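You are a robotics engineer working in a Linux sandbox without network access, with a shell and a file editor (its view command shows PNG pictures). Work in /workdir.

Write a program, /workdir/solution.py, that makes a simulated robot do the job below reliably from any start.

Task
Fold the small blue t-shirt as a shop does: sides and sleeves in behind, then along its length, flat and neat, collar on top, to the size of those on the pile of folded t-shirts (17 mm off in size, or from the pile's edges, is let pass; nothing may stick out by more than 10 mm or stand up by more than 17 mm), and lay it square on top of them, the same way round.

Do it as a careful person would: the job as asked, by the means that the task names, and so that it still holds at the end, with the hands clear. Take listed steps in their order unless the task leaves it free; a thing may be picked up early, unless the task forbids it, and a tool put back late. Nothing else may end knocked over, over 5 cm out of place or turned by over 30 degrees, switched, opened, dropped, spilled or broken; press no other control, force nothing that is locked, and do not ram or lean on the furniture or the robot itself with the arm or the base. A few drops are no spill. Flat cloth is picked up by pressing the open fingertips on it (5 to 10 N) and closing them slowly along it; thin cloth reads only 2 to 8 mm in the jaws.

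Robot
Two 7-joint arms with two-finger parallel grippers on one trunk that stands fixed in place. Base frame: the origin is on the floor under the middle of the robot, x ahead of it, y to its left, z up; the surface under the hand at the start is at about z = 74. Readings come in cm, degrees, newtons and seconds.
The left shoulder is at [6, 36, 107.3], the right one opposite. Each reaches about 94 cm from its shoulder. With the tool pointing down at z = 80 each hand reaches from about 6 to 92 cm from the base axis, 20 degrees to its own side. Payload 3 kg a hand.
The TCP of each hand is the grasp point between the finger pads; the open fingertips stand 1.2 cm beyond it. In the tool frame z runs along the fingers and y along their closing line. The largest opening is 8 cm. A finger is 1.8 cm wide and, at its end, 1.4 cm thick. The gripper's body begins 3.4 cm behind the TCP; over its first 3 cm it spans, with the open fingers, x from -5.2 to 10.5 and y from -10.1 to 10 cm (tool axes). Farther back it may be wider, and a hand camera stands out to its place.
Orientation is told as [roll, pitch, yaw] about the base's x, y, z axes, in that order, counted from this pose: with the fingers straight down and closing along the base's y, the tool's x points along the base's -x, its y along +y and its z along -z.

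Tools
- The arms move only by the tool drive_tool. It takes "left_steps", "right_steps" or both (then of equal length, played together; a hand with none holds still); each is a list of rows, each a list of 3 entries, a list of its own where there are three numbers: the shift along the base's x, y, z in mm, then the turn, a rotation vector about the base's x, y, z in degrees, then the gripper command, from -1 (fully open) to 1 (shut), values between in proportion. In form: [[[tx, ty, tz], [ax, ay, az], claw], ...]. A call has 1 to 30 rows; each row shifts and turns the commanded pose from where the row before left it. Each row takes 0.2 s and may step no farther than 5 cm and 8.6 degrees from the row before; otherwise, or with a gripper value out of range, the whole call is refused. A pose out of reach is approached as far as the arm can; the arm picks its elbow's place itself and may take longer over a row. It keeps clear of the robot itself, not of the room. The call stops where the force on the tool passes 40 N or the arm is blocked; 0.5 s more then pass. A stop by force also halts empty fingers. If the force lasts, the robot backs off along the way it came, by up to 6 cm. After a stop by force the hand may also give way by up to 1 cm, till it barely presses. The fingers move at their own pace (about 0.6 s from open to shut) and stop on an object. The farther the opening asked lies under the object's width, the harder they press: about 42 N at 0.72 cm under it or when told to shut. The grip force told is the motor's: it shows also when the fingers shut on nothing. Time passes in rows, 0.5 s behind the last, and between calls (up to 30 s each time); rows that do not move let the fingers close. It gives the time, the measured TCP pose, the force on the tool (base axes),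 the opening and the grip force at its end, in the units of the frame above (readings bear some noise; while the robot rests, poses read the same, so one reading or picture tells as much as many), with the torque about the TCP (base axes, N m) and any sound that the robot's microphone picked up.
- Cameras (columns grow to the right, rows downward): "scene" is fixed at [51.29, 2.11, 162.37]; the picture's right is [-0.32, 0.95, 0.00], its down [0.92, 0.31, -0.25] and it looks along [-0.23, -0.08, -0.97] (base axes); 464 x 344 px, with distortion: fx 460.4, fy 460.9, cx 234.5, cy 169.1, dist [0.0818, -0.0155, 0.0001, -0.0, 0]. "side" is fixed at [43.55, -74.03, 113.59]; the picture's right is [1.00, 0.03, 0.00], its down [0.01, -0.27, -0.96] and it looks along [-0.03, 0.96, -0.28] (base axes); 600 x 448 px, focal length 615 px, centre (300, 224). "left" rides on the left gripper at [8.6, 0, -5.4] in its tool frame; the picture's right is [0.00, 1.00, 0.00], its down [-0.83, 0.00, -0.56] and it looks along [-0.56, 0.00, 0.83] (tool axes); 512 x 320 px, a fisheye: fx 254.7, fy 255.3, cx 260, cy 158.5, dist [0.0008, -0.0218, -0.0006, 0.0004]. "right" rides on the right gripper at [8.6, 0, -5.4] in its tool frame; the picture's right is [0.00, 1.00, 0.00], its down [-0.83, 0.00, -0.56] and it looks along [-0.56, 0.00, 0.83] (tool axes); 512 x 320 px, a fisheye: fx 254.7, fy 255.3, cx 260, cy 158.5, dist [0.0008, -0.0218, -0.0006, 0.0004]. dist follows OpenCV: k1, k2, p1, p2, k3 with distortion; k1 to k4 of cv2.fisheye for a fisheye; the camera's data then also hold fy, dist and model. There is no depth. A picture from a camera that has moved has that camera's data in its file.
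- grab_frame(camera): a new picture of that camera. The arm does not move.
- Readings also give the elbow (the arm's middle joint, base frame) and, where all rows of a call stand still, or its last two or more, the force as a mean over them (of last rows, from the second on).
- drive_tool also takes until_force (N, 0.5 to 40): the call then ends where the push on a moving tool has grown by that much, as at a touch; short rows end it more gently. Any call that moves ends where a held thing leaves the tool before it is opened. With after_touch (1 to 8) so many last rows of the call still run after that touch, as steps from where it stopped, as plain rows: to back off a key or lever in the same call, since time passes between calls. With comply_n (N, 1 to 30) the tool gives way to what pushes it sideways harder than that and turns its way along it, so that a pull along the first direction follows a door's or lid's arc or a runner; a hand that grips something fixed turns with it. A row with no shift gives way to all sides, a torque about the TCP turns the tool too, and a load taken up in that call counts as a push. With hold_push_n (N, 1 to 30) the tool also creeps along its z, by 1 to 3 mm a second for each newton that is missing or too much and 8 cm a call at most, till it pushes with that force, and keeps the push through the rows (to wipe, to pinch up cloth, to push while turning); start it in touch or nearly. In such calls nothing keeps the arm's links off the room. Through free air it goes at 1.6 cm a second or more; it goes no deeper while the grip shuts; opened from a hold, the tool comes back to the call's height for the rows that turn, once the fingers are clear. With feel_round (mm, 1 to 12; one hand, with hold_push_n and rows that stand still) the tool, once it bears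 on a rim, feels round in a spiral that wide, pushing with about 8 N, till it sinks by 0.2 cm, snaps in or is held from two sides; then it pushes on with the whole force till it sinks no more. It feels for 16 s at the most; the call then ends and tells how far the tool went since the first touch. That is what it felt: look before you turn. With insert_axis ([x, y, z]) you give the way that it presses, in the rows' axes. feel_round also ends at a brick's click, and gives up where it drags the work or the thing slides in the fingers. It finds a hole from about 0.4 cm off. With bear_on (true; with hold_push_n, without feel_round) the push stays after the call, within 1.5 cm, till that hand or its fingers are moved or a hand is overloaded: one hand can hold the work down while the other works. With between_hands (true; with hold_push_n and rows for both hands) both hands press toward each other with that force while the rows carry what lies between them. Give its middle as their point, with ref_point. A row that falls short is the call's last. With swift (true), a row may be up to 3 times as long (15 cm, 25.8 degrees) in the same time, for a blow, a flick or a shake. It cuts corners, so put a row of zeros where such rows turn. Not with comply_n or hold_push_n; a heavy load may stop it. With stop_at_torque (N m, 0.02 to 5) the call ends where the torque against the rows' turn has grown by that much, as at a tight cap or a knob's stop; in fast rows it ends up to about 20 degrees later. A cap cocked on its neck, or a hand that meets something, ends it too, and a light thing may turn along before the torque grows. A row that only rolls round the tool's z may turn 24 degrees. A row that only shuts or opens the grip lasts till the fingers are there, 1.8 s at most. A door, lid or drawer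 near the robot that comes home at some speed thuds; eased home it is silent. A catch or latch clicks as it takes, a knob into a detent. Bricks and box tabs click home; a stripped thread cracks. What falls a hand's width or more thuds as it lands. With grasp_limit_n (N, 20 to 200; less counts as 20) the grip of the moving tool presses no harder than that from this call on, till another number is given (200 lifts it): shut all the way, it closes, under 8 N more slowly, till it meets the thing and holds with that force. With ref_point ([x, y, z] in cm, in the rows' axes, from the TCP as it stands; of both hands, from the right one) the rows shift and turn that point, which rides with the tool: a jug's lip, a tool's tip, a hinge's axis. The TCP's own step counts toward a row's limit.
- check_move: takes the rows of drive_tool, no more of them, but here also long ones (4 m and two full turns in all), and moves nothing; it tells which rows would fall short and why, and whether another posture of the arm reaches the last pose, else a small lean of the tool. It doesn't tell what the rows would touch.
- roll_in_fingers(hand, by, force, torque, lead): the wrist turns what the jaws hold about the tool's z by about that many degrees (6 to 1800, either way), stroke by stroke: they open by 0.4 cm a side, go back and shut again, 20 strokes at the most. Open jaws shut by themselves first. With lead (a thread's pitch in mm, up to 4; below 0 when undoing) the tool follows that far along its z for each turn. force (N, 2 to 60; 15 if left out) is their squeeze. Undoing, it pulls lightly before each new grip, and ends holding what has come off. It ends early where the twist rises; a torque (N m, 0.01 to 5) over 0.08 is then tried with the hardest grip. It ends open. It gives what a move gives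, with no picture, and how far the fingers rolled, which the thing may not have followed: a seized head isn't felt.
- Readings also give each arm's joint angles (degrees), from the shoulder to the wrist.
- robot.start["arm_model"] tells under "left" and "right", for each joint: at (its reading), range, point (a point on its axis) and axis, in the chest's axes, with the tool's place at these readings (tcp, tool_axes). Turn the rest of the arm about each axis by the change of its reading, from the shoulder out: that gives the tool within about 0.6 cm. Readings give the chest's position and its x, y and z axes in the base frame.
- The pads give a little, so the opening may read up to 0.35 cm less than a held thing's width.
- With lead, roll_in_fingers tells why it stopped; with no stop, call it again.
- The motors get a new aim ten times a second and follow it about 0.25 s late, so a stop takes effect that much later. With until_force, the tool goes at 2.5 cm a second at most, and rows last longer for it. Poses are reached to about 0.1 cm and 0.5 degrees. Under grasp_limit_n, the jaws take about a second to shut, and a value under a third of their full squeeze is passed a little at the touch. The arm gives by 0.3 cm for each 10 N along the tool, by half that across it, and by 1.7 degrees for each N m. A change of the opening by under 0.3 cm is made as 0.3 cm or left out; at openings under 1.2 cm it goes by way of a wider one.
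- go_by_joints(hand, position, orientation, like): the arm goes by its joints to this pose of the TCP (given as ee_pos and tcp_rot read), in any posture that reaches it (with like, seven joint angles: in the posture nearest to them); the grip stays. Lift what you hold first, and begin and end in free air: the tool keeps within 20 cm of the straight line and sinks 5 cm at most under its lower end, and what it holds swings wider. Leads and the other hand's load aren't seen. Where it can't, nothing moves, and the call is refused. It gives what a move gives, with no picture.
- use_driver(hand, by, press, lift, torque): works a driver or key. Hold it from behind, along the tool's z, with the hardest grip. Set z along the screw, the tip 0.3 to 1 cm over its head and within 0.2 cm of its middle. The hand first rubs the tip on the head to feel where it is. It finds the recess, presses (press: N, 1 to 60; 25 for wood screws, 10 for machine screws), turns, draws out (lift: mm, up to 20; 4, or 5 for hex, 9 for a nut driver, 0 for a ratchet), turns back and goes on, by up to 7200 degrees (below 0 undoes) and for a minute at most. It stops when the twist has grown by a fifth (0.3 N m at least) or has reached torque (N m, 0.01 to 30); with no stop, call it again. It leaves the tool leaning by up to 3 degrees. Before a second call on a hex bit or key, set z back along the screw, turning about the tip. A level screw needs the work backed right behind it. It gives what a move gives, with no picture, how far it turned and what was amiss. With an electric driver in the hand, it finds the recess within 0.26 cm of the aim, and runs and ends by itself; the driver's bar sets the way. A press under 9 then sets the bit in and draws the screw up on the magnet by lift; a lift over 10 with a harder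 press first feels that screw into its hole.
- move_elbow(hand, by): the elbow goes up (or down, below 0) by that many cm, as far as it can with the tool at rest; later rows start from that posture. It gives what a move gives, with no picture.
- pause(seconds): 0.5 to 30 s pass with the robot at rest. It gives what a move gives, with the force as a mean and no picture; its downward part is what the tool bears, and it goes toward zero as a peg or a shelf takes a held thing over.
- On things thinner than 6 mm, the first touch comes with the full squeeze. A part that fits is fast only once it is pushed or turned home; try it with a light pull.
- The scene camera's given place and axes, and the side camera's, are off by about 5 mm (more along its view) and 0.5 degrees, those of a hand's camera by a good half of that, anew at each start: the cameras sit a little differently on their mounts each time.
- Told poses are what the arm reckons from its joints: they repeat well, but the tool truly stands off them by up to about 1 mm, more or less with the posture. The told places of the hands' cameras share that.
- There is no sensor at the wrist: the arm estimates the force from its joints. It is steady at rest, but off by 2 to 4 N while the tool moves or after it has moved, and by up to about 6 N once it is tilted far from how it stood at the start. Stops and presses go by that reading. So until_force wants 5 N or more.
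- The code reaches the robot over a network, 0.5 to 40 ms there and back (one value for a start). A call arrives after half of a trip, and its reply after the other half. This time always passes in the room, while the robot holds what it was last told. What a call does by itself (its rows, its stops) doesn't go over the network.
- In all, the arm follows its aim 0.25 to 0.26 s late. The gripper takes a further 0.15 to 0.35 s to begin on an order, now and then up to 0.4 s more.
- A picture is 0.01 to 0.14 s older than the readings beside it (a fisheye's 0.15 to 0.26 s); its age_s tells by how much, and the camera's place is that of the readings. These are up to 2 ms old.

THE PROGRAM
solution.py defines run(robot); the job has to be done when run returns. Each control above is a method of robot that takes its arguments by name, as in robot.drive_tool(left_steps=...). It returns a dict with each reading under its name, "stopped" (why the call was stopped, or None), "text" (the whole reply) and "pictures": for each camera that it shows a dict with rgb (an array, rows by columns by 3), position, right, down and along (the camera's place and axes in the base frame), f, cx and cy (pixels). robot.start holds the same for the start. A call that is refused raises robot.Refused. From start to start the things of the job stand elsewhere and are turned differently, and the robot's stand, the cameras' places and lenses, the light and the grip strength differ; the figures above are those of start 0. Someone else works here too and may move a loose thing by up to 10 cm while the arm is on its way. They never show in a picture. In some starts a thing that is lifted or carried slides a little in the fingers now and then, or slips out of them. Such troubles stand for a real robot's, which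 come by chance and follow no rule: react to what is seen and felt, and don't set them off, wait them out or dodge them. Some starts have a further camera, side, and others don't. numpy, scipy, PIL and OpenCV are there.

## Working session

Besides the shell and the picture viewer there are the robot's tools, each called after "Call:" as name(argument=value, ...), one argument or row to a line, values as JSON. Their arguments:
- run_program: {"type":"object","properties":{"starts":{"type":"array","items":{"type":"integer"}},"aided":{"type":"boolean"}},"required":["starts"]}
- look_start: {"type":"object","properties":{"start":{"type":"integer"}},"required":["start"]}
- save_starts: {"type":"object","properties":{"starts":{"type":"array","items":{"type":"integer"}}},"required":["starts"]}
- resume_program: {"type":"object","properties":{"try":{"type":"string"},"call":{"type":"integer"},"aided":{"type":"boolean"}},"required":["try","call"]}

Start 0 reads:
t: 0.0
left_ee_pos: [56.68, 13.84, 99.56]
left_tcp_rot: [0.0, 0.0, -0.1]
left_contact_force: [0.0, 0.0, 0.0]
left_wrist_torque: [0.0, 0.0, 0.0]
left_opening: 8.01
left_grasp_force: 0.1
left_joint angles: [18.4, 5.8, 5.3, 123.0, -0.7, 51.2, 24.0]
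left_elbow: [16.6, 31.71, 137.89]
right_ee_pos: [55.38, -24.87, 102.58]
right_tcp_rot: [0.0, 0.0, -0.1]
right_contact_force: [0.0, 0.0, 0.0]
right_wrist_torque: [0.0, 0.0, 0.0]
right_opening: 8.01
right_grasp_force: 0.1
right_joint angles: [7.6, -4.0, 5.0, 130.4, 0.5, 53.6, 12.4]
right_elbow: [11.79, -34.52, 139.39]
chest position: [-0.01, 0.02, 107.29]
chest axes: [[1.0, -0.0004, 0.0], [0.0004, 1.0, 0.0], [0.0, 0.0, 1.0]]
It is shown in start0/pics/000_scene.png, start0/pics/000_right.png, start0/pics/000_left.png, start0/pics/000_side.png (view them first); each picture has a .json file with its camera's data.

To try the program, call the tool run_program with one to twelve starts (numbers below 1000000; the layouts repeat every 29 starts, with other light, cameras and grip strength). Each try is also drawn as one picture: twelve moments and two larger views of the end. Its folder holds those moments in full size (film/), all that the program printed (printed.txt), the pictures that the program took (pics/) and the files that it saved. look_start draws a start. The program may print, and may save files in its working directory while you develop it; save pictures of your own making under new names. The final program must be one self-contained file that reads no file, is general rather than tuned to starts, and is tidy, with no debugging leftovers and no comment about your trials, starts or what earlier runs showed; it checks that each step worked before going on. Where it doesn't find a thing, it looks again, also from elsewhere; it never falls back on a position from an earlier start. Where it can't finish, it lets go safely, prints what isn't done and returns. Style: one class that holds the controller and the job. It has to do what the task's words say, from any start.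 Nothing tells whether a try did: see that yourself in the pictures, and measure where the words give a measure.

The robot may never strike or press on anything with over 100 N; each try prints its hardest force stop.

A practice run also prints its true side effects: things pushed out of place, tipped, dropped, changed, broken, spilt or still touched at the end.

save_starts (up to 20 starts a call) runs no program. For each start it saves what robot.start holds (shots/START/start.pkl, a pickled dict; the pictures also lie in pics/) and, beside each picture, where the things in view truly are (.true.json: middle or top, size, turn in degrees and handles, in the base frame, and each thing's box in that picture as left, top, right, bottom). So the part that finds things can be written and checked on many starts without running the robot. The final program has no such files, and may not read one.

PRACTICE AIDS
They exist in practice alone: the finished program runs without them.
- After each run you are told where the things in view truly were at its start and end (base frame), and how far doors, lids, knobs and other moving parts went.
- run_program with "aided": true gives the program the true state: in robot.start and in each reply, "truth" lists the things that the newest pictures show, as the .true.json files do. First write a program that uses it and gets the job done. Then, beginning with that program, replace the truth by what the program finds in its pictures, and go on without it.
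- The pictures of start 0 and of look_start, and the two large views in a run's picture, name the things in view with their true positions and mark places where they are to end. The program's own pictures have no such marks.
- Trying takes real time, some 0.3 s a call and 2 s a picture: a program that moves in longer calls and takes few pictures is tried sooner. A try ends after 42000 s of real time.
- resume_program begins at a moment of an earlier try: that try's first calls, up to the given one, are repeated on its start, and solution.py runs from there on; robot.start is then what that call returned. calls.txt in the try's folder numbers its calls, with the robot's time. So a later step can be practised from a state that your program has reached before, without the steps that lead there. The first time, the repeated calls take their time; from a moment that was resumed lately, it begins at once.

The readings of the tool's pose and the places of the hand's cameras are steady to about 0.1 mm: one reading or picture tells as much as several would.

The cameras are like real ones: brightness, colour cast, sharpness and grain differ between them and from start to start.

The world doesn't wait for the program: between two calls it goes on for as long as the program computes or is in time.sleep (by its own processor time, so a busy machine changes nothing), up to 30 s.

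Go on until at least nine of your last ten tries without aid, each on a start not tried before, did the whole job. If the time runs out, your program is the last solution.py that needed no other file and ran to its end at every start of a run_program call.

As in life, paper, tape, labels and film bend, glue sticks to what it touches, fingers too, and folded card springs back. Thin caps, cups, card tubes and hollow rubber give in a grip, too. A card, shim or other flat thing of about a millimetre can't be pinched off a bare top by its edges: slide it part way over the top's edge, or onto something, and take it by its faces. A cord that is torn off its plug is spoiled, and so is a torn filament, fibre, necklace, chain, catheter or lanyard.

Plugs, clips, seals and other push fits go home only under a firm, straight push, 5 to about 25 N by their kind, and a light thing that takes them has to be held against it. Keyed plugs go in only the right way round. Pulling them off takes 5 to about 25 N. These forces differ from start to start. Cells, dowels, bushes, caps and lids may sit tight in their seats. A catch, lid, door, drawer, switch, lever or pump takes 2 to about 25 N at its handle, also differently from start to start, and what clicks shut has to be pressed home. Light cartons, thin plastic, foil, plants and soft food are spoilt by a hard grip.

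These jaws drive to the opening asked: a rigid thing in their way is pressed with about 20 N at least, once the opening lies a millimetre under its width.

```bash
cd /workdir; ls -laR . | head -50; cat start0/pics/*.json; nproc; python3 -c "import cv2,scipy,numpy;print(cv2.__version__,scipy.__version__,numpy.__version__)"
```

```text
.:
total 16
drwxr-xr-x  4 agent agent 4096 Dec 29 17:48 .
drwxr-xr-x 22 root  root  4096 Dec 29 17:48 ..
drwxr-xr-x  2 agent agent 4096 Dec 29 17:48 pics
drwxr-xr-x  3 agent agent 4096 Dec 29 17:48 start0

./pics:
total 8
drwxr-xr-x 2 agent agent 4096 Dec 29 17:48 .
drwxr-xr-x 4 agent agent 4096 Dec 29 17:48 ..

./start0:
total 12
drwxr-xr-x 3 agent agent 4096 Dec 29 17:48 .
drwxr-xr-x 4 agent agent 4096 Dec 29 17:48 ..
drwxr-xr-x 2 agent agent 4096 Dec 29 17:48 pics

./start0/pics:
total 952
drwxr-xr-x 2 agent agent   4096 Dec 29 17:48 .
drwxr-xr-x 3 agent agent   4096 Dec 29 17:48 ..
-rw-r--r-- 1 agent agent    270 Jan  1  1970 000_left.json
-rw-r--r-- 1 agent agent 187576 Jan  1  1970 000_left.png
-rw-r--r-- 1 agent agent    272 Jan  1  1970 000_right.json
-rw-r--r-- 1 agent agent 186470 Jan  1  1970 000_right.png
-rw-r--r-- 1 agent agent    269 Jan  1  1970 000_scene.json
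-rw-r--r-- 1 agent agent 222140 Jan  1  1970 000_scene.png
-rw-r--r-- 1 agent agent    195 Jan  1  1970 000_side.json
-rw-r--r-- 1 agent agent 347818 Jan  1  1970 000_side.png
{"position": [48.03, 13.95, 104.98], "right": [0.0015, 1.0, -0.0006], "down": [0.8264, -0.0009, 0.563], "along": [0.563, -0.0013, -0.8264], "f": 254.7, "cx": 260.0, "cy": 158.5, "fy": 255.3, "dist": [0.0008, -0.0218, -0.0006, 0.0004], "model": "fisheye", "age_s": 0.205}{"position": [46.74, -24.83, 107.98], "right": [0.0008, 1.0, 0.0001], "down": [0.8266, -0.0007, 0.5628], "along": [0.5628, -0.0004, -0.8266], "f": 254.7, "cx": 260.0, "cy": 158.5, "fy": 255.3, "dist": [0.0008, -0.0218, -0.0006, 0.0004], "model": "fisheye", "age_s": 0.236}{"position": [51.29, 2.11, 162.37], "right": [-0.3239, 0.9461, 0.0], "down": [0.9171, 0.314, -0.2456], "along": [-0.2324, -0.0796, -0.9694], "f": 460.4, "cx": 234.5, "cy": 169.1, "fy": 460.9, "dist": [0.0818, -0.0155, 0.0001, -0.0, 0], "model": "radial", "age_s": 0.09}{"position": [43.55, -74.03, 113.59], "right": [0.9995, 0.0324, 0.0], "down": [0.0089, -0.2749, -0.9614], "along": [-0.0312, 0.9609, -0.275], "f": 615.4, "cx": 300.0, "cy": 224.0, "age_s": 0.063}2
4.12.0 1.16.1 2.3.5
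```

View /workdir/start0/pics/000_scene.png

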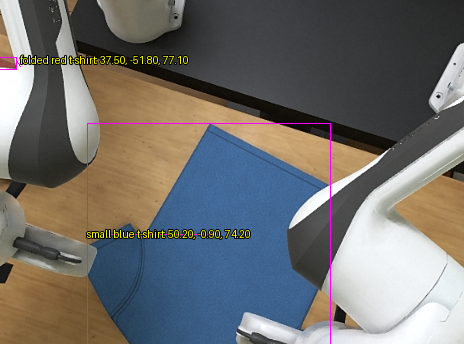

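View /workdir/start0/pics/000_right.png

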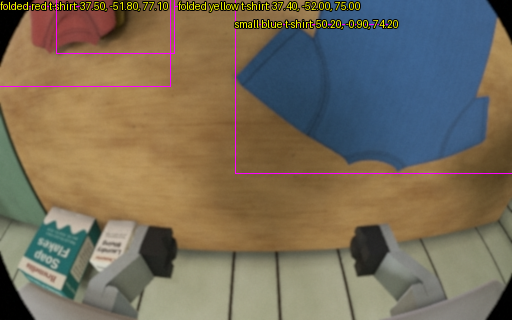

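View /workdir/start0/pics/000_left.png

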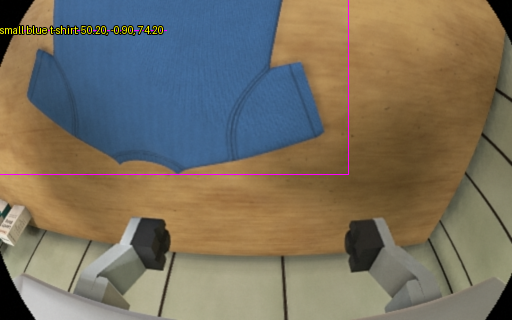

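View /workdir/start0/pics/000_side.png

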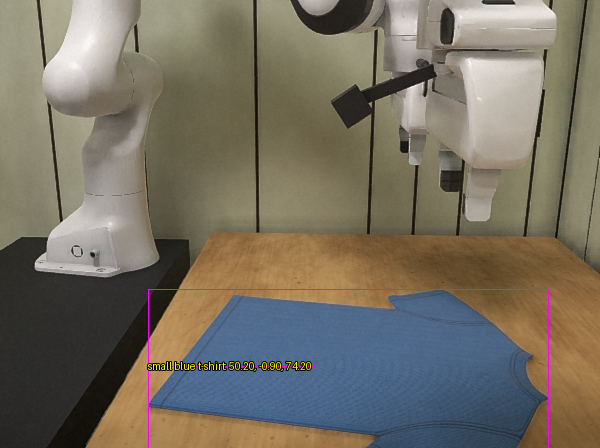

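Call:
save_starts(
  starts=[0,1,2,3,4,5,6,7,8,9,10,11,12,13,14,15,16,17,18,19],
)

```text
shots/0: start.pkl, pics/000_scene.true.json, pics/000_right.true.json, pics/000_left.true.json, pics/000_side.true.json
shots/1: start.pkl, pics/000_scene.true.json, pics/000_right.true.json, pics/000_left.true.json, pics/000_side.true.json
shots/2: start.pkl, pics/000_scene.true.json, pics/000_right.true.json, pics/000_left.true.json, pics/000_side.true.json
shots/3: start.pkl, pics/000_scene.true.json, pics/000_right.true.json, pics/000_left.true.json, pics/000_side.true.json
shots/4: start.pkl, pics/000_scene.true.json, pics/000_right.true.json, pics/000_left.true.json, pics/000_side.true.json
shots/5: start.pkl, pics/000_scene.true.json, pics/000_right.true.json, pics/000_left.true.json, pics/000_side.true.json
shots/6: start.pkl, pics/000_scene.true.json, pics/000_right.true.json, pics/000_left.true.json, pics/000_side.true.json
shots/7: start.pkl, pics/000_scene.true.json, pics/000_right.true.json, pics/000_left.true.json, pics/000_side.true.json
shots/8: start.pkl, pics/000_scene.true.json, pics/000_right.true.json, pics/000_left.true.json, pics/000_side.true.json
shots/9: start.pkl, pics/000_scene.true.json, pics/000_right.true.json, pics/000_left.true.json, pics/000_side.true.json
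shots/10: start.pkl, pics/000_scene.true.json, pics/000_right.true.json, pics/000_left.true.json, pics/000_side.true.json
shots/11: start.pkl, pics/000_scene.true.json, pics/000_right.true.json, pics/000_left.true.json, pics/000_side.true.json
shots/12: start.pkl, pics/000_scene.true.json, pics/000_right.true.json, pics/000_left.true.json, pics/000_side.true.json
shots/13: start.pkl, pics/000_scene.true.json, pics/000_right.true.json, pics/000_left.true.json, pics/000_side.true.json
shots/14: start.pkl, pics/000_scene.true.json, pics/000_right.true.json, pics/000_left.true.json, pics/000_side.true.json
shots/15: start.pkl, pics/000_scene.true.json, pics/000_right.true.json, pics/000_left.true.json, pics/000_side.true.json
shots/16: start.pkl, pics/000_scene.true.json, pics/000_right.true.json, pics/000_left.true.json, pics/000_side.true.json
shots/17: start.pkl, pics/000_scene.true.json, pics/000_right.true.json, pics/000_left.true.json, pics/000_side.true.json
shots/18: start.pkl, pics/000_scene.true.json, pics/000_right.true.json, pics/000_left.true.json, pics/000_side.true.json
shots/19: start.pkl, pics/000_scene.true.json, pics/000_right.true.json, pics/000_left.true.json, pics/000_side.true.json
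```

Call:
look_start(
  start=1,
)

```text
t: 0.0
left_ee_pos: [48.43, 41.53, 107.75]
left_tcp_rot: [0.0, -0.1, 0.1]
left_contact_force: [0.0, 0.0, 0.0]
left_wrist_torque: [0.0, 0.0, 0.0]
left_opening: 8.01
left_grasp_force: 0.1
left_joint angles: [-5.8, -21.1, -1.5, 139.9, -0.6, 61.0, -6.8]
left_elbow: [2.3, 35.79, 139.79]
right_ee_pos: [51.79, -12.64, 103.5]
right_tcp_rot: [0.0, 0.0, -0.1]
right_contact_force: [0.0, 0.0, 0.0]
right_wrist_torque: [0.0, 0.0, 0.0]
right_opening: 8.01
right_grasp_force: 0.2
right_joint angles: [21.2, -3.4, 5.8, 128.2, 0.5, 55.2, 26.8]
right_elbow: [11.61, -32.92, 139.32]
chest position: [0.01, 0.0, 107.31]
chest axes: [[1.0, 0.0, 0.0], [0.0, 1.0, 0.0], [0.0, 0.0, 1.0]]
pictures: runs/002_start1/pics/000_scene.png, runs/002_start1/pics/000_right.png, runs/002_start1/pics/000_left.png, runs/002_start1/pics/000_side.png
```

```bash
cd /workdir; ls . shots shots/0 shots/0/pics runs runs/*; for f in shots/0/pics/*.true.json; do echo $f; cat $f; echo; done; python3 -c "
import pickle
d=pickle.load(open('shots/0/start.pkl','rb'))
for k,v in d.items():
    if k=='pictures':
        for c,p in v.items(): print(c,{a:(b.shape if a=='rgb' else b) for a,b in p.items()})
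    else: print(k,':',v)
"
```

```text
.:
pics
runs
shots
start0

runs:
002_start1

runs/002_start1:
pics

shots:
0
1
10
11
12
13
14
15
16
17
18
19
2
3
4
5
6
7
8
9

shots/0:
pics
start.pkl

shots/0/pics:
000_left.json
000_left.png
000_left.true.json
000_right.json
000_right.png
000_right.true.json
000_scene.json
000_scene.png
000_scene.true.json
000_side.json
000_side.png
000_side.true.json
shots/0/pics/000_left.true.json
{"time_s": 0.0, "things": [{"name": "small blue t-shirt", "centre": [50.2, -0.9, 74.2], "corners": [[57.2, -27.7, 74.3], [65.7, 22.0, 74.3], [30.2, 19.4, 74.2], [24.6, -13.5, 74.2]], "top_z": 75.0, "own_corners": [[24.6, -13.5, 74.2], [30.2, 19.4, 74.2], [65.7, 22.0, 74.3], [57.2, -27.7, 74.3]], "lies_open": 1.0, "neck": [70.2, -4.3, 74.2], "box": [-6, -118, 348, 174]}, {"name": "folded red t-shirt", "centre": [37.5, -51.8, 77.1], "size": [18.9, 22.9, 2.1], "yaw": -95.0, "tilt": 0, "foot_top_z": [76.1, 78.2]}, {"name": "folded yellow t-shirt", "centre": [37.4, -52.0, 75.0], "size": [18.9, 22.9, 2.1], "yaw": -98.0, "tilt": 0, "foot_top_z": [73.8, 76.2]}]}
shots/0/pics/000_right.true.json
{"time_s": 0.0, "things": [{"name": "small blue t-shirt", "centre": [50.2, -0.9, 74.2], "corners": [[57.2, -27.7, 74.3], [65.7, 22.0, 74.3], [30.2, 19.4, 74.2], [24.6, -13.5, 74.2]], "top_z": 75.0, "own_corners": [[24.6, -13.5, 74.2], [30.2, 19.4, 74.2], [65.7, 22.0, 74.3], [57.2, -27.7, 74.3]], "lies_open": 1.0, "neck": [70.2, -4.3, 74.2], "box": [235, -121, 539, 173]}, {"name": "folded red t-shirt", "centre": [37.5, -51.8, 77.1], "size": [18.9, 22.9, 2.1], "yaw": -95.0, "tilt": 0, "foot_top_z": [76.1, 78.2], "box": [-12, -110, 170, 86]}, {"name": "folded yellow t-shirt", "centre": [37.4, -52.0, 75.0], "size": [18.9, 22.9, 2.1], "yaw": -98.0, "tilt": 0, "foot_top_z": [73.8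, 76.2], "box": [56, -110, 174, 53]}]}
shots/0/pics/000_scene.true.json
{"time_s": 0.0, "things": [{"name": "small blue t-shirt", "centre": [50.2, -0.9, 74.2], "corners": [[57.2, -27.7, 74.3], [65.7, 22.0, 74.3], [30.2, 19.4, 74.2], [24.6, -13.5, 74.2]], "top_z": 75.0, "own_corners": [[24.6, -13.5, 74.2], [30.2, 19.4, 74.2], [65.7, 22.0, 74.3], [57.2, -27.7, 74.3]], "lies_open": 1.0, "neck": [70.2, -4.3, 74.2], "box": [87, 123, 330, 347]}, {"name": "folded red t-shirt", "centre": [37.5, -51.8, 77.1], "size": [18.9, 22.9, 2.1], "yaw": -95.0, "tilt": 0, "foot_top_z": [76.1, 78.2], "box": [-3, 57, 16, 69]}, {"name": "folded yellow t-shirt", "centre": [37.4, -52.0, 75.0], "size": [18.9, 22.9, 2.1], "yaw": -98.0, "tilt": 0, "foot_top_z": [73.8, 76.2]}]}
shots/0/pics/000_side.true.json
{"time_s": 0.0, "things": [{"name": "small blue t-shirt", "centre": [50.2, -0.9, 74.2], "corners": [[57.2, -27.7, 74.3], [65.7, 22.0, 74.3], [30.2, 19.4, 74.2], [24.6, -13.5, 74.2]], "top_z": 75.0, "own_corners": [[24.6, -13.5, 74.2], [30.2, 19.4, 74.2], [65.7, 22.0, 74.3], [57.2, -27.7, 74.3]], "lies_open": 1.0, "neck": [70.2, -4.3, 74.2], "box": [148, 289, 548, 448]}, {"name": "folded red t-shirt", "centre": [37.5, -51.8, 77.1], "size": [18.9, 22.9, 2.1], "yaw": -95.0, "tilt": 0, "foot_top_z": [76.1, 78.2]}, {"name": "folded yellow t-shirt", "centre": [37.4, -52.0, 75.0], "size": [18.9, 22.9, 2.1], "yaw": -98.0, "tilt": 0, "foot_top_z": [73.8, 76.2]}]}
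stopped : None
text : t: 0.0
left_ee_pos: [56.68, 13.84, 99.56]
left_tcp_rot: [0.0, 0.0, -0.1]
left_contact_force: [0.0, 0.0, 0.0]
left_wrist_torque: [0.0, 0.0, 0.0]
left_opening: 8.01
left_grasp_force: 0.1
left_joint angles: [18.4, 5.8, 5.3, 123.0, -0.7, 51.2, 24.0]
left_elbow: [16.6, 31.71, 137.89]
right_ee_pos: [55.38, -24.87, 102.58]
right_tcp_rot: [0.0, 0.0, -0.1]
right_contact_force: [0.0, 0.0, 0.0]
right_wrist_torque: [0.0, 0.0, 0.0]
right_opening: 8.01
right_grasp_force: 0.1
right_joint angles: [7.6, -4.0, 5.0, 130.4, 0.5, 53.6, 12.4]
right_elbow: [11.79, -34.52, 139.39]
chest position: [-0.01, 0.02, 107.29]
chest axes: [[1.0, -0.0004, 0.0], [0.0004, 1.0, 0.0], [0.0, 0.0, 1.0]]
t : 0.0
left_ee_pos : [56.68, 13.84, 99.56]
left_tcp_rot : [0.0, 0.0, -0.1]
left_contact_force : [0.0, 0.0, 0.0]
left_wrist_torque : [0.0, 0.0, 0.0]
left_opening : 8.01
left_grasp_force : 0.1
left_joint angles : [18.4, 5.8, 5.3, 123.0, -0.7, 51.2, 24.0]
left_elbow : [16.6, 31.71, 137.89]
right_ee_pos : [55.38, -24.87, 102.58]
right_tcp_rot : [0.0, 0.0, -0.1]
right_contact_force : [0.0, 0.0, 0.0]
right_wrist_torque : [0.0, 0.0, 0.0]
right_opening : 8.01
right_grasp_force : 0.1
right_joint angles : [7.6, -4.0, 5.0, 130.4, 0.5, 53.6, 12.4]
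right_elbow : [11.79, -34.52, 139.39]
chest position : [-0.01, 0.02, 107.29]
chest axes : [[1.0, -0.0004, 0.0], [0.0004, 1.0, 0.0], [0.0, 0.0, 1.0]]
scene {'position': array([ 51.29,   2.11, 162.37]), 'right': array([-0.3239,  0.9461,  0.    ]), 'down': array([ 0.9171,  0.314 , -0.2456]), 'along': array([-0.2324, -0.0796, -0.9694]), 'f': 460.4, 'cx': 234.5, 'cy': 169.1, 'fy': 460.9, 'dist': array([ 0.0818, -0.0155,  0.0001, -0.    ,  0.    ]), 'model': 'radial', 'age_s': 0.09, 'rgb': (344, 464, 3)}
right {'position': array([ 46.74, -24.83, 107.98]), 'right': array([8.e-04, 1.e+00, 1.e-04]), 'down': array([ 8.266e-01, -7.000e-04,  5.628e-01]), 'along': array([ 5.628e-01, -4.000e-04, -8.266e-01]), 'f': 254.7, 'cx': 260.0, 'cy': 158.5, 'fy': 255.3, 'dist': array([ 0.0008, -0.0218, -0.0006,  0.0004]), 'model': 'fisheye', 'age_s': 0.236, 'rgb': (320, 512, 3)}
left {'position': array([ 48.03,  13.95, 104.98]), 'right': array([ 1.5e-03,  1.0e+00, -6.0e-04]), 'down': array([ 0.8264, -0.0009,  0.563 ]), 'along': array([ 0.563 , -0.0013, -0.8264]), 'f': 254.7, 'cx': 260.0, 'cy': 158.5, 'fy': 255.3, 'dist': array([ 0.0008, -0.0218, -0.0006,  0.0004]), 'model': 'fisheye', 'age_s': 0.205, 'rgb': (320, 512, 3)}
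side {'position': array([ 43.55, -74.03, 113.59]), 'right': array([0.9995, 0.0324, 0.    ]), 'down': array([ 0.0089, -0.2749, -0.9614]), 'along': array([-0.0312,  0.9609, -0.275 ]), 'f': 615.4, 'cx': 300.0, 'cy': 224.0, 'age_s': 0.063, 'rgb': (448, 600, 3)}
arm_model : {'left': {'at': [18.37, 5.83, 5.33, 123.01, -0.68, 51.16, 24.04], 'range': [[-164.0, 164.0], [-99.0, 99.0], [-164.0, 164.0], [6.0, 174.0], [-164.0, 164.0], [-33.0, 179.0], [-209.0, 119.0]], 'point': [[6.0, 36.0, 0.0], [6.0, 36.0, 0.0], [9.05, 34.99, 31.44], [16.56, 31.68, 30.6], [48.63, 17.44, 12.96], [48.63, 17.44, 12.96], [56.67, 13.84, 2.27]], 'axis': [[0.0, 0.0, -1.0], [0.3151, 0.949, 0.0], [-0.0964, 0.032, -0.9948], [0.4016, 0.9158, -0.0094], [-0.7112, 0.3183, 0.6268], [0.4084, 0.9128, -0.0001], [-0.0003, 0.0003, 1.0]], 'slides': [False, False, False, False, False, False, False], 'tcp': [56.67, 13.84, -7.73], 'tool_axes': [[-1.0, 0.0011, -0.0003], [0.0011, 1.0, -0.0003], [0.0003, -0.0003, -1.0]]}, 'right': {'at': [7.65, -4.01, 5.03, 130.36, 0.45, 53.63, 12.42], 'range': [[-164.0, 164.0], [-99.0, 99.0], [-164.0, 164.0], [6.0, 174.0], [-164.0, 164.0], [-33.0, 179.0], [-209.0, 119.0]], 'point': [[6.0, -36.0, 0.0], [6.0, -36.0, 0.0], [3.81, -36.29, 31.52], [11.84, -34.49, 32.1], [46.8, -26.73, 15.98], [46.8, -26.73, 15.98], [55.4, -24.84, 5.28]], 'axis': [[0.0, 0.0, 1.0], [-0.1331, 0.9911, 0.0], [-0.0693, -0.0093, 0.9976], [-0.2192, 0.9757, -0.0061], [0.7865, 0.173, -0.5928], [-0.2146, 0.9767, 0.0003], [0.0001, 0.0003, -1.0]], 'slides': [False, False, False, False, False, False, False], 'tcp': [55.4, -24.84, -4.72], 'tool_axes': [[-1.0, 0.0005, -0.0001], [0.0005, 1.0, 0.0003], [0.0001, 0.0003, -1.0]]}}
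```

```bash
cd /workdir; python3 -c "
import json,glob,pickle
import numpy as np
for s in range(20):
    d=pickle.load(open(f'shots/{s}/start.pkl','rb'))
    th={}
    for f in glob.glob(f'shots/{s}/pics/*.true.json'):
        for t in json.load(open(f))['things']: th[t['name']]=t
    print(s,list(d['pictures']),d['left_ee_pos'],d['right_ee_pos'],d['chest position'], d['pictures']['scene']['position'])
    for n,t in th.items():
        if 'own_corners' in t:
            c=np.array(t['own_corners'])[:,:2]; hm=(c[0]+c[1])/2; v=np.array(t['neck'][:2])-hm
            print('   ',n,t['centre'],'hemw %.1f'%np.linalg.norm(c[0]-c[1]),'span %.1f'%np.linalg.norm(c[2]-c[3]),'len %.1f'%np.linalg.norm(v),'dir %.1f'%np.degrees(np.arctan2(v[1],v[0])),'hem',hm, t['neck'])
        else: print('   ',{k:v for k,v in t.items() if k!='box'})
"
python3 - <<'E'
from PIL import Image
for cam in ['scene','right','left']:
    ims=[Image.open(f'/workdir/shots/{s}/pics/000_{cam}.png') for s in range(20)]
    W=Image.new('RGB',(5*400,4*290))
    for i,im in enumerate(ims):
        im=im.copy(); im.thumbnail((400,290)); W.paste(im,(i%5*400,i//5*290))
    W.save(f'/tmp/m_{cam}.png')
E
```

```text
0 ['scene', 'right', 'left', 'side'] [56.68, 13.84, 99.56] [55.38, -24.87, 102.58] [-0.01, 0.02, 107.29] [ 51.29   2.11 162.37]
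    small blue t-shirt [50.2, -0.9, 74.2] hemw 33.4 span 50.4 len 43.4 dir -9.6 hem [27.4   2.95] [70.2, -4.3, 74.2]
    {'name': 'folded red t-shirt', 'centre': [37.5, -51.8, 77.1], 'size': [18.9, 22.9, 2.1], 'yaw': -95.0, 'tilt': 0, 'foot_top_z': [76.1, 78.2]}
    {'name': 'folded yellow t-shirt', 'centre': [37.4, -52.0, 75.0], 'size': [18.9, 22.9, 2.1], 'yaw': -98.0, 'tilt': 0, 'foot_top_z': [73.8, 76.2]}
1 ['scene', 'right', 'left', 'side'] [48.43, 41.53, 107.75] [51.79, -12.64, 103.5] [0.01, 0.0, 107.31] [ 10.1   19.92 164.46]
    small blue t-shirt [53.0, 14.8, 74.2] hemw 33.3 span 50.4 len 43.4 dir -2.4 hem [29.9  15.75] [73.3, 13.9, 74.2]
    {'name': 'folded red t-shirt', 'centre': [42.2, -36.5, 77.1], 'size': [18.9, 22.9, 2.1], 'yaw': -119.0, 'tilt': 0, 'foot_top_z': [76.1, 78.2]}
    {'name': 'folded yellow t-shirt', 'centre': [42.0, -35.7, 75.0], 'size': [18.9, 22.9, 2.1], 'yaw': -121.0, 'tilt': 0, 'foot_top_z': [73.8, 76.2]}
2 ['scene', 'right', 'left', 'side'] [40.74, 5.24, 107.0] [41.48, -32.79, 103.84] [-0.0, 0.0, 107.3] [ 13.58 -21.74 156.91]
    small blue t-shirt [50.8, -10.9, 74.2] hemw 33.2 span 50.4 len 43.5 dir -2.4 hem [ 27.65 -10.  ] [71.1, -11.8, 74.2]
    {'name': 'folded red t-shirt', 'centre': [53.0, -50.2, 77.1], 'size': [18.9, 22.9, 2.1], 'yaw': -103.0, 'tilt': 0, 'foot_top_z': [76.1, 78.2]}
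    {'name': 'folded yellow t-shirt', 'centre': [52.8, -50.1, 75.0], 'size': [18.9, 22.9, 2.1], 'yaw': -105.0, 'tilt': 0, 'foot_top_z': [73.8, 76.2]}
3 ['scene', 'right', 'left', 'side'] [39.57, 33.18, 106.17] [57.47, -11.03, 97.57] [-0.0, 0.0, 107.3] [ 25.11  18.62 163.24]
    small blue t-shirt [53.3, 12.4, 74.2] hemw 33.3 span 50.5 len 43.4 dir -7.5 hem [30.35 15.4 ] [73.4, 9.7, 74.2]
    {'name': 'folded red t-shirt', 'centre': [42.9, -31.1, 77.1], 'size': [18.9, 22.9, 2.1], 'yaw': -114.0, 'tilt': 0, 'foot_top_z': [76.1, 78.2]}
    {'name': 'folded yellow t-shirt', 'centre': [42.7, -30.2, 75.0], 'size': [18.9, 22.9, 2.1], 'yaw': -117.0, 'tilt': 0, 'foot_top_z': [73.8, 76.2]}
4 ['scene', 'right', 'left', 'side'] [52.46, 27.25, 97.73] [49.48, -16.66, 101.65] [0.0, -0.0, 107.31] [ 44.31   2.03 161.97]
    small blue t-shirt [54.4, 3.0, 74.2] hemw 33.3 span 50.5 len 43.4 dir -2.0 hem [31.3   3.75] [74.7, 2.2, 74.2]
    {'name': 'folded red t-shirt', 'centre': [50.8, -43.1, 77.1], 'size': [18.9, 22.9, 2.1], 'yaw': -100.0, 'tilt': 0, 'foot_top_z': [76.1, 78.2]}
    {'name': 'folded yellow t-shirt', 'centre': [50.6, -43.2, 75.0], 'size': [18.9, 22.9, 2.1], 'yaw': -103.0, 'tilt': 0, 'foot_top_z': [73.8, 76.2]}
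5 ['scene', 'right', 'left', 'side'] [50.72, 33.7, 99.88] [55.52, -18.25, 99.15] [0.01, -0.01, 107.31] [ 16.56  16.93 159.44]
    small blue t-shirt [55.9, 11.6, 74.2] hemw 33.3 span 50.4 len 43.5 dir 2.6 hem [32.75 10.55] [76.2, 12.5, 74.2]
    {'name': 'folded red t-shirt', 'centre': [51.0, -31.2, 77.1], 'size': [18.9, 22.9, 2.1], 'yaw': -72.0, 'tilt': 0, 'foot_top_z': [76.1, 78.2]}
    {'name': 'folded yellow t-shirt', 'centre': [50.8, -30.6, 75.0], 'size': [18.9, 22.9, 2.1], 'yaw': -74.0, 'tilt': 0, 'foot_top_z': [73.8, 76.2]}
6 ['scene', 'right', 'left', 'side'] [43.27, 31.2, 108.07] [63.69, -22.36, 104.31] [0.01, 0.01, 107.29] [ 32.78  24.16 169.5 ]
    small blue t-shirt [52.9, 6.8, 74.2] hemw 33.3 span 50.5 len 43.5 dir -14.3 hem [30.45 12.55] [72.6, 1.8, 74.2]
    {'name': 'folded red t-shirt', 'centre': [53.9, -33.4, 77.1], 'size': [18.9, 22.9, 2.1], 'yaw': -62.0, 'tilt': 0, 'foot_top_z': [76.1, 78.2]}
    {'name': 'folded yellow t-shirt', 'centre': [53.6, -33.5, 75.0], 'size': [18.9, 22.9, 2.1], 'yaw': -65.0, 'tilt': 0, 'foot_top_z': [73.8, 76.2]}
    {'name': 'box of laundry bluing', 'centre': [88.5, -46.0, 80.0], 'size': [8.0, 4.0, 12.0], 'yaw': -85.0, 'tilt': 0, 'foot_top_z': [74.0, 86.0]}
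7 ['scene', 'right', 'left', 'side'] [56.09, 40.2, 104.02] [55.73, -12.84, 103.73] [0.02, 0.01, 107.29] [ 35.66  -2.9  164.74]
    small blue t-shirt [60.2, 17.3, 74.2] hemw 33.3 span 50.5 len 43.5 dir 11.7 hem [37.55 12.6 ] [80.1, 21.4, 74.2]
    {'name': 'folded red t-shirt', 'centre': [59.4, -35.4, 77.1], 'size': [18.9, 22.9, 2.1], 'yaw': -121.0, 'tilt': 0, 'foot_top_z': [76.1, 78.2]}
    {'name': 'folded yellow t-shirt', 'centre': [59.2, -34.6, 75.0], 'size': [18.9, 22.9, 2.1], 'yaw': -124.0, 'tilt': 0, 'foot_top_z': [73.8, 76.2]}
8 ['scene', 'right', 'left', 'side'] [54.33, 27.76, 102.31] [51.82, -16.45, 107.82] [-0.01, -0.0, 107.3] [ 30.07  -1.5  162.96]
    small blue t-shirt [57.5, -2.0, 74.2] hemw 33.3 span 50.4 len 43.4 dir -1.6 hem [34.4  -1.35] [77.8, -2.6, 74.2]
    {'name': 'folded red t-shirt', 'centre': [54.1, -39.0, 77.1], 'size': [18.9, 22.9, 2.1], 'yaw': -64.0, 'tilt': 0, 'foot_top_z': [76.1, 78.2]}
    {'name': 'folded yellow t-shirt', 'centre': [53.8, -39.0, 75.0], 'size': [18.9, 22.9, 2.1], 'yaw': -67.0, 'tilt': 0, 'foot_top_z': [73.8, 76.2]}
9 ['scene', 'right', 'left', 'side'] [64.44, 15.03, 104.43] [53.3, -30.52, 103.75] [-0.01, 0.01, 107.29] [ 33.67 -25.22 167.42]
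    small blue t-shirt [48.6, -5.7, 74.2] hemw 33.3 span 50.4 len 43.4 dir 7.1 hem [25.65 -8.6 ] [68.7, -3.2, 74.2]
    {'name': 'folded red t-shirt', 'centre': [44.1, -41.2, 77.1], 'size': [18.9, 22.9, 2.1], 'yaw': -95.0, 'tilt': 0, 'foot_top_z': [76.1, 78.2]}
    {'name': 'folded yellow t-shirt', 'centre': [44.0, -41.3, 75.0], 'size': [18.9, 22.9, 2.1], 'yaw': -97.0, 'tilt': 0, 'foot_top_z': [73.8, 76.2]}
10 ['scene', 'right', 'left', 'side'] [61.1, 33.86, 107.66] [67.09, -19.89, 104.06] [-0.0, -0.01, 107.3] [ 68.29  12.55 169.83]
    small blue t-shirt [52.2, 9.3, 74.2] hemw 33.3 span 50.5 len 43.4 dir 1.8 hem [29.1   8.55] [72.5, 9.9, 74.2]
    {'name': 'box of laundry bluing', 'centre': [88.5, -46.0, 80.0], 'size': [8.0, 4.0, 12.0], 'yaw': -85.0, 'tilt': 0, 'foot_top_z': [74.0, 86.0]}
    {'name': 'folded red t-shirt', 'centre': [40.0, -41.6, 77.1], 'size': [18.9, 22.9, 2.1], 'yaw': -91.0, 'tilt': 0, 'foot_top_z': [76.1, 78.2]}
11 ['scene', 'right', 'left', 'side'] [47.17, 25.09, 105.12] [61.87, -16.05, 105.04] [-0.0, 0.01, 107.3] [ 17.7   17.84 162.66]
    small blue t-shirt [52.1, 11.2, 74.2] hemw 33.3 span 50.5 len 43.5 dir -16.0 hem [29.8 17.6] [71.6, 5.6, 74.2]
    {'name': 'folded red t-shirt', 'centre': [49.8, -40.1, 77.1], 'size': [18.9, 22.9, 2.1], 'yaw': -111.0, 'tilt': 0, 'foot_top_z': [76.1, 78.2]}
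    {'name': 'folded yellow t-shirt', 'centre': [49.6, -39.4, 75.0], 'size': [18.9, 22.9, 2.1], 'yaw': -114.0, 'tilt': 0, 'foot_top_z': [73.8, 76.2]}
12 ['scene', 'right', 'left', 'side'] [47.99, 37.49, 102.4] [48.19, -5.83, 102.81] [0.01, -0.0, 107.29] [ 17.42  17.09 161.59]
    small blue t-shirt [48.5, 12.7, 74.2] hemw 33.3 span 50.4 len 43.4 dir 12.1 hem [25.85  7.9 ] [68.3, 17.0, 74.2]
    {'name': 'folded red t-shirt', 'centre': [50.1, -36.8, 77.1], 'size': [18.9, 22.9, 2.1], 'yaw': -79.0, 'tilt': 0, 'foot_top_z': [76.1, 78.2]}
    {'name': 'folded yellow t-shirt', 'centre': [50.0, -35.9, 75.0], 'size': [18.9, 22.9, 2.1], 'yaw': -82.0, 'tilt': 0, 'foot_top_z': [73.8, 76.2]}
13 ['scene', 'right', 'left', 'side'] [50.17, 40.42, 103.51] [54.6, -9.29, 108.15] [0.02, -0.0, 107.3] [ 11.57  15.81 165.34]
    small blue t-shirt [50.2, 17.1, 74.2] hemw 33.3 span 50.5 len 43.4 dir -7.9 hem [27.3 20.3] [70.3, 14.3, 74.2]
    {'name': 'folded red t-shirt', 'centre': [38.6, -29.9, 77.1], 'size': [18.9, 22.9, 2.1], 'yaw': -79.0, 'tilt': 0, 'foot_top_z': [76.1, 78.2]}
    {'name': 'folded yellow t-shirt', 'centre': [38.5, -29.0, 75.0], 'size': [18.9, 22.9, 2.1], 'yaw': -82.0, 'tilt': 0, 'foot_top_z': [73.8, 76.2]}
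14 ['scene', 'right', 'left', 'side'] [51.47, 12.26, 98.84] [57.14, -36.36, 100.85] [0.0, -0.01, 107.31] [ 17.98 -13.82 162.37]
    small blue t-shirt [55.8, -5.6, 74.2] hemw 33.3 span 50.4 len 43.5 dir -1.4 hem [32.65 -5.05] [76.1, -6.1, 74.2]
    {'name': 'folded red t-shirt', 'centre': [46.3, -40.3, 77.1], 'size': [18.9, 22.9, 2.1], 'yaw': -101.0, 'tilt': 0, 'foot_top_z': [76.1, 78.2]}
    {'name': 'folded yellow t-shirt', 'centre': [46.1, -40.3, 75.0], 'size': [18.9, 22.9, 2.1], 'yaw': -103.0, 'tilt': 0, 'foot_top_z': [73.8, 76.2]}
15 ['scene', 'right', 'left', 'side'] [55.26, 24.5, 100.46] [53.6, -28.79, 108.03] [0.0, 0.01, 107.28] [ 18.98 -22.51 163.74]
    small blue t-shirt [56.9, 0.8, 74.2] hemw 33.3 span 50.4 len 43.5 dir 6.5 hem [33.9  -1.85] [77.1, 3.1, 74.2]
    {'name': 'folded red t-shirt', 'centre': [44.4, -49.2, 77.1], 'size': [18.9, 22.9, 2.1], 'yaw': -62.0, 'tilt': 0, 'foot_top_z': [76.1, 78.2]}
    {'name': 'folded yellow t-shirt', 'centre': [44.0, -49.3, 75.0], 'size': [18.9, 22.9, 2.1], 'yaw': -64.0, 'tilt': 0, 'foot_top_z': [73.8, 76.2]}
16 ['scene', 'right', 'left', 'side'] [63.9, 13.56, 103.53] [42.33, -30.91, 106.93] [-0.0, -0.01, 107.31] [ 23.34  -0.2  166.03]
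    small blue t-shirt [49.3, -6.3, 74.2] hemw 33.2 span 50.5 len 43.5 dir -8.1 hem [26.35 -3.05] [69.4, -9.2, 74.2]
    {'name': 'folded red t-shirt', 'centre': [48.4, -56.6, 77.1], 'size': [18.9, 22.9, 2.1], 'yaw': -91.0, 'tilt': 0, 'foot_top_z': [76.1, 78.2]}
    {'name': 'folded yellow t-shirt', 'centre': [48.2, -56.4, 75.0], 'size': [18.9, 22.9, 2.1], 'yaw': -93.0, 'tilt': 0, 'foot_top_z': [73.8, 76.2]}
17 ['scene', 'right', 'left', 'side'] [60.64, 22.73, 98.73] [60.09, -23.96, 97.26] [-0.01, -0.0, 107.28] [ 26.55 -20.29 161.25]
    small blue t-shirt [49.4, -4.8, 74.2] hemw 33.3 span 50.4 len 43.5 dir 1.9 hem [26.25 -5.55] [69.7, -4.1, 74.2]
    {'name': 'folded red t-shirt', 'centre': [45.8, -50.6, 77.1], 'size': [18.9, 22.9, 2.1], 'yaw': -113.0, 'tilt': 0, 'foot_top_z': [76.1, 78.2]}
    {'name': 'folded yellow t-shirt', 'centre': [45.6, -49.7, 75.0], 'size': [18.9, 22.9, 2.1], 'yaw': -116.0, 'tilt': 0, 'foot_top_z': [73.8, 76.2]}
18 ['scene', 'right', 'left', 'side'] [48.4, 20.09, 105.06] [48.89, -21.97, 100.92] [-0.0, 0.01, 107.3] [ 58.78  -6.09 159.88]
    small blue t-shirt [57.1, 8.5, 74.2] hemw 33.3 span 50.5 len 43.4 dir 0.3 hem [34.    8.35] [77.4, 8.6, 74.2]
    {'name': 'folded red t-shirt', 'centre': [59.5, -39.7, 77.1], 'size': [18.9, 22.9, 2.1], 'yaw': -104.0, 'tilt': 0, 'foot_top_z': [76.1, 78.2]}
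    {'name': 'folded yellow t-shirt', 'centre': [59.3, -39.5, 75.0], 'size': [18.9, 22.9, 2.1], 'yaw': -107.0, 'tilt': 0, 'foot_top_z': [73.8, 76.2]}
19 ['scene', 'right', 'left', 'side'] [55.99, 33.17, 103.86] [66.64, -18.84, 98.25] [-0.01, -0.02, 107.29] [ 42.87   6.38 166.48]
    small blue t-shirt [60.4, 5.4, 74.2] hemw 33.3 span 50.4 len 43.4 dir -1.0 hem [37.3   5.75] [80.7, 5.0, 74.2]
    {'name': 'folded red t-shirt', 'centre': [62.0, -37.5, 77.1], 'size': [18.9, 22.9, 2.1], 'yaw': -84.0, 'tilt': 0, 'foot_top_z': [76.1, 78.2]}
    {'name': 'folded yellow t-shirt', 'centre': [62.0, -36.8, 75.0], 'size': [18.9, 22.9, 2.1], 'yaw': -87.0, 'tilt': 0, 'foot_top_z': [73.8, 76.2]}
```

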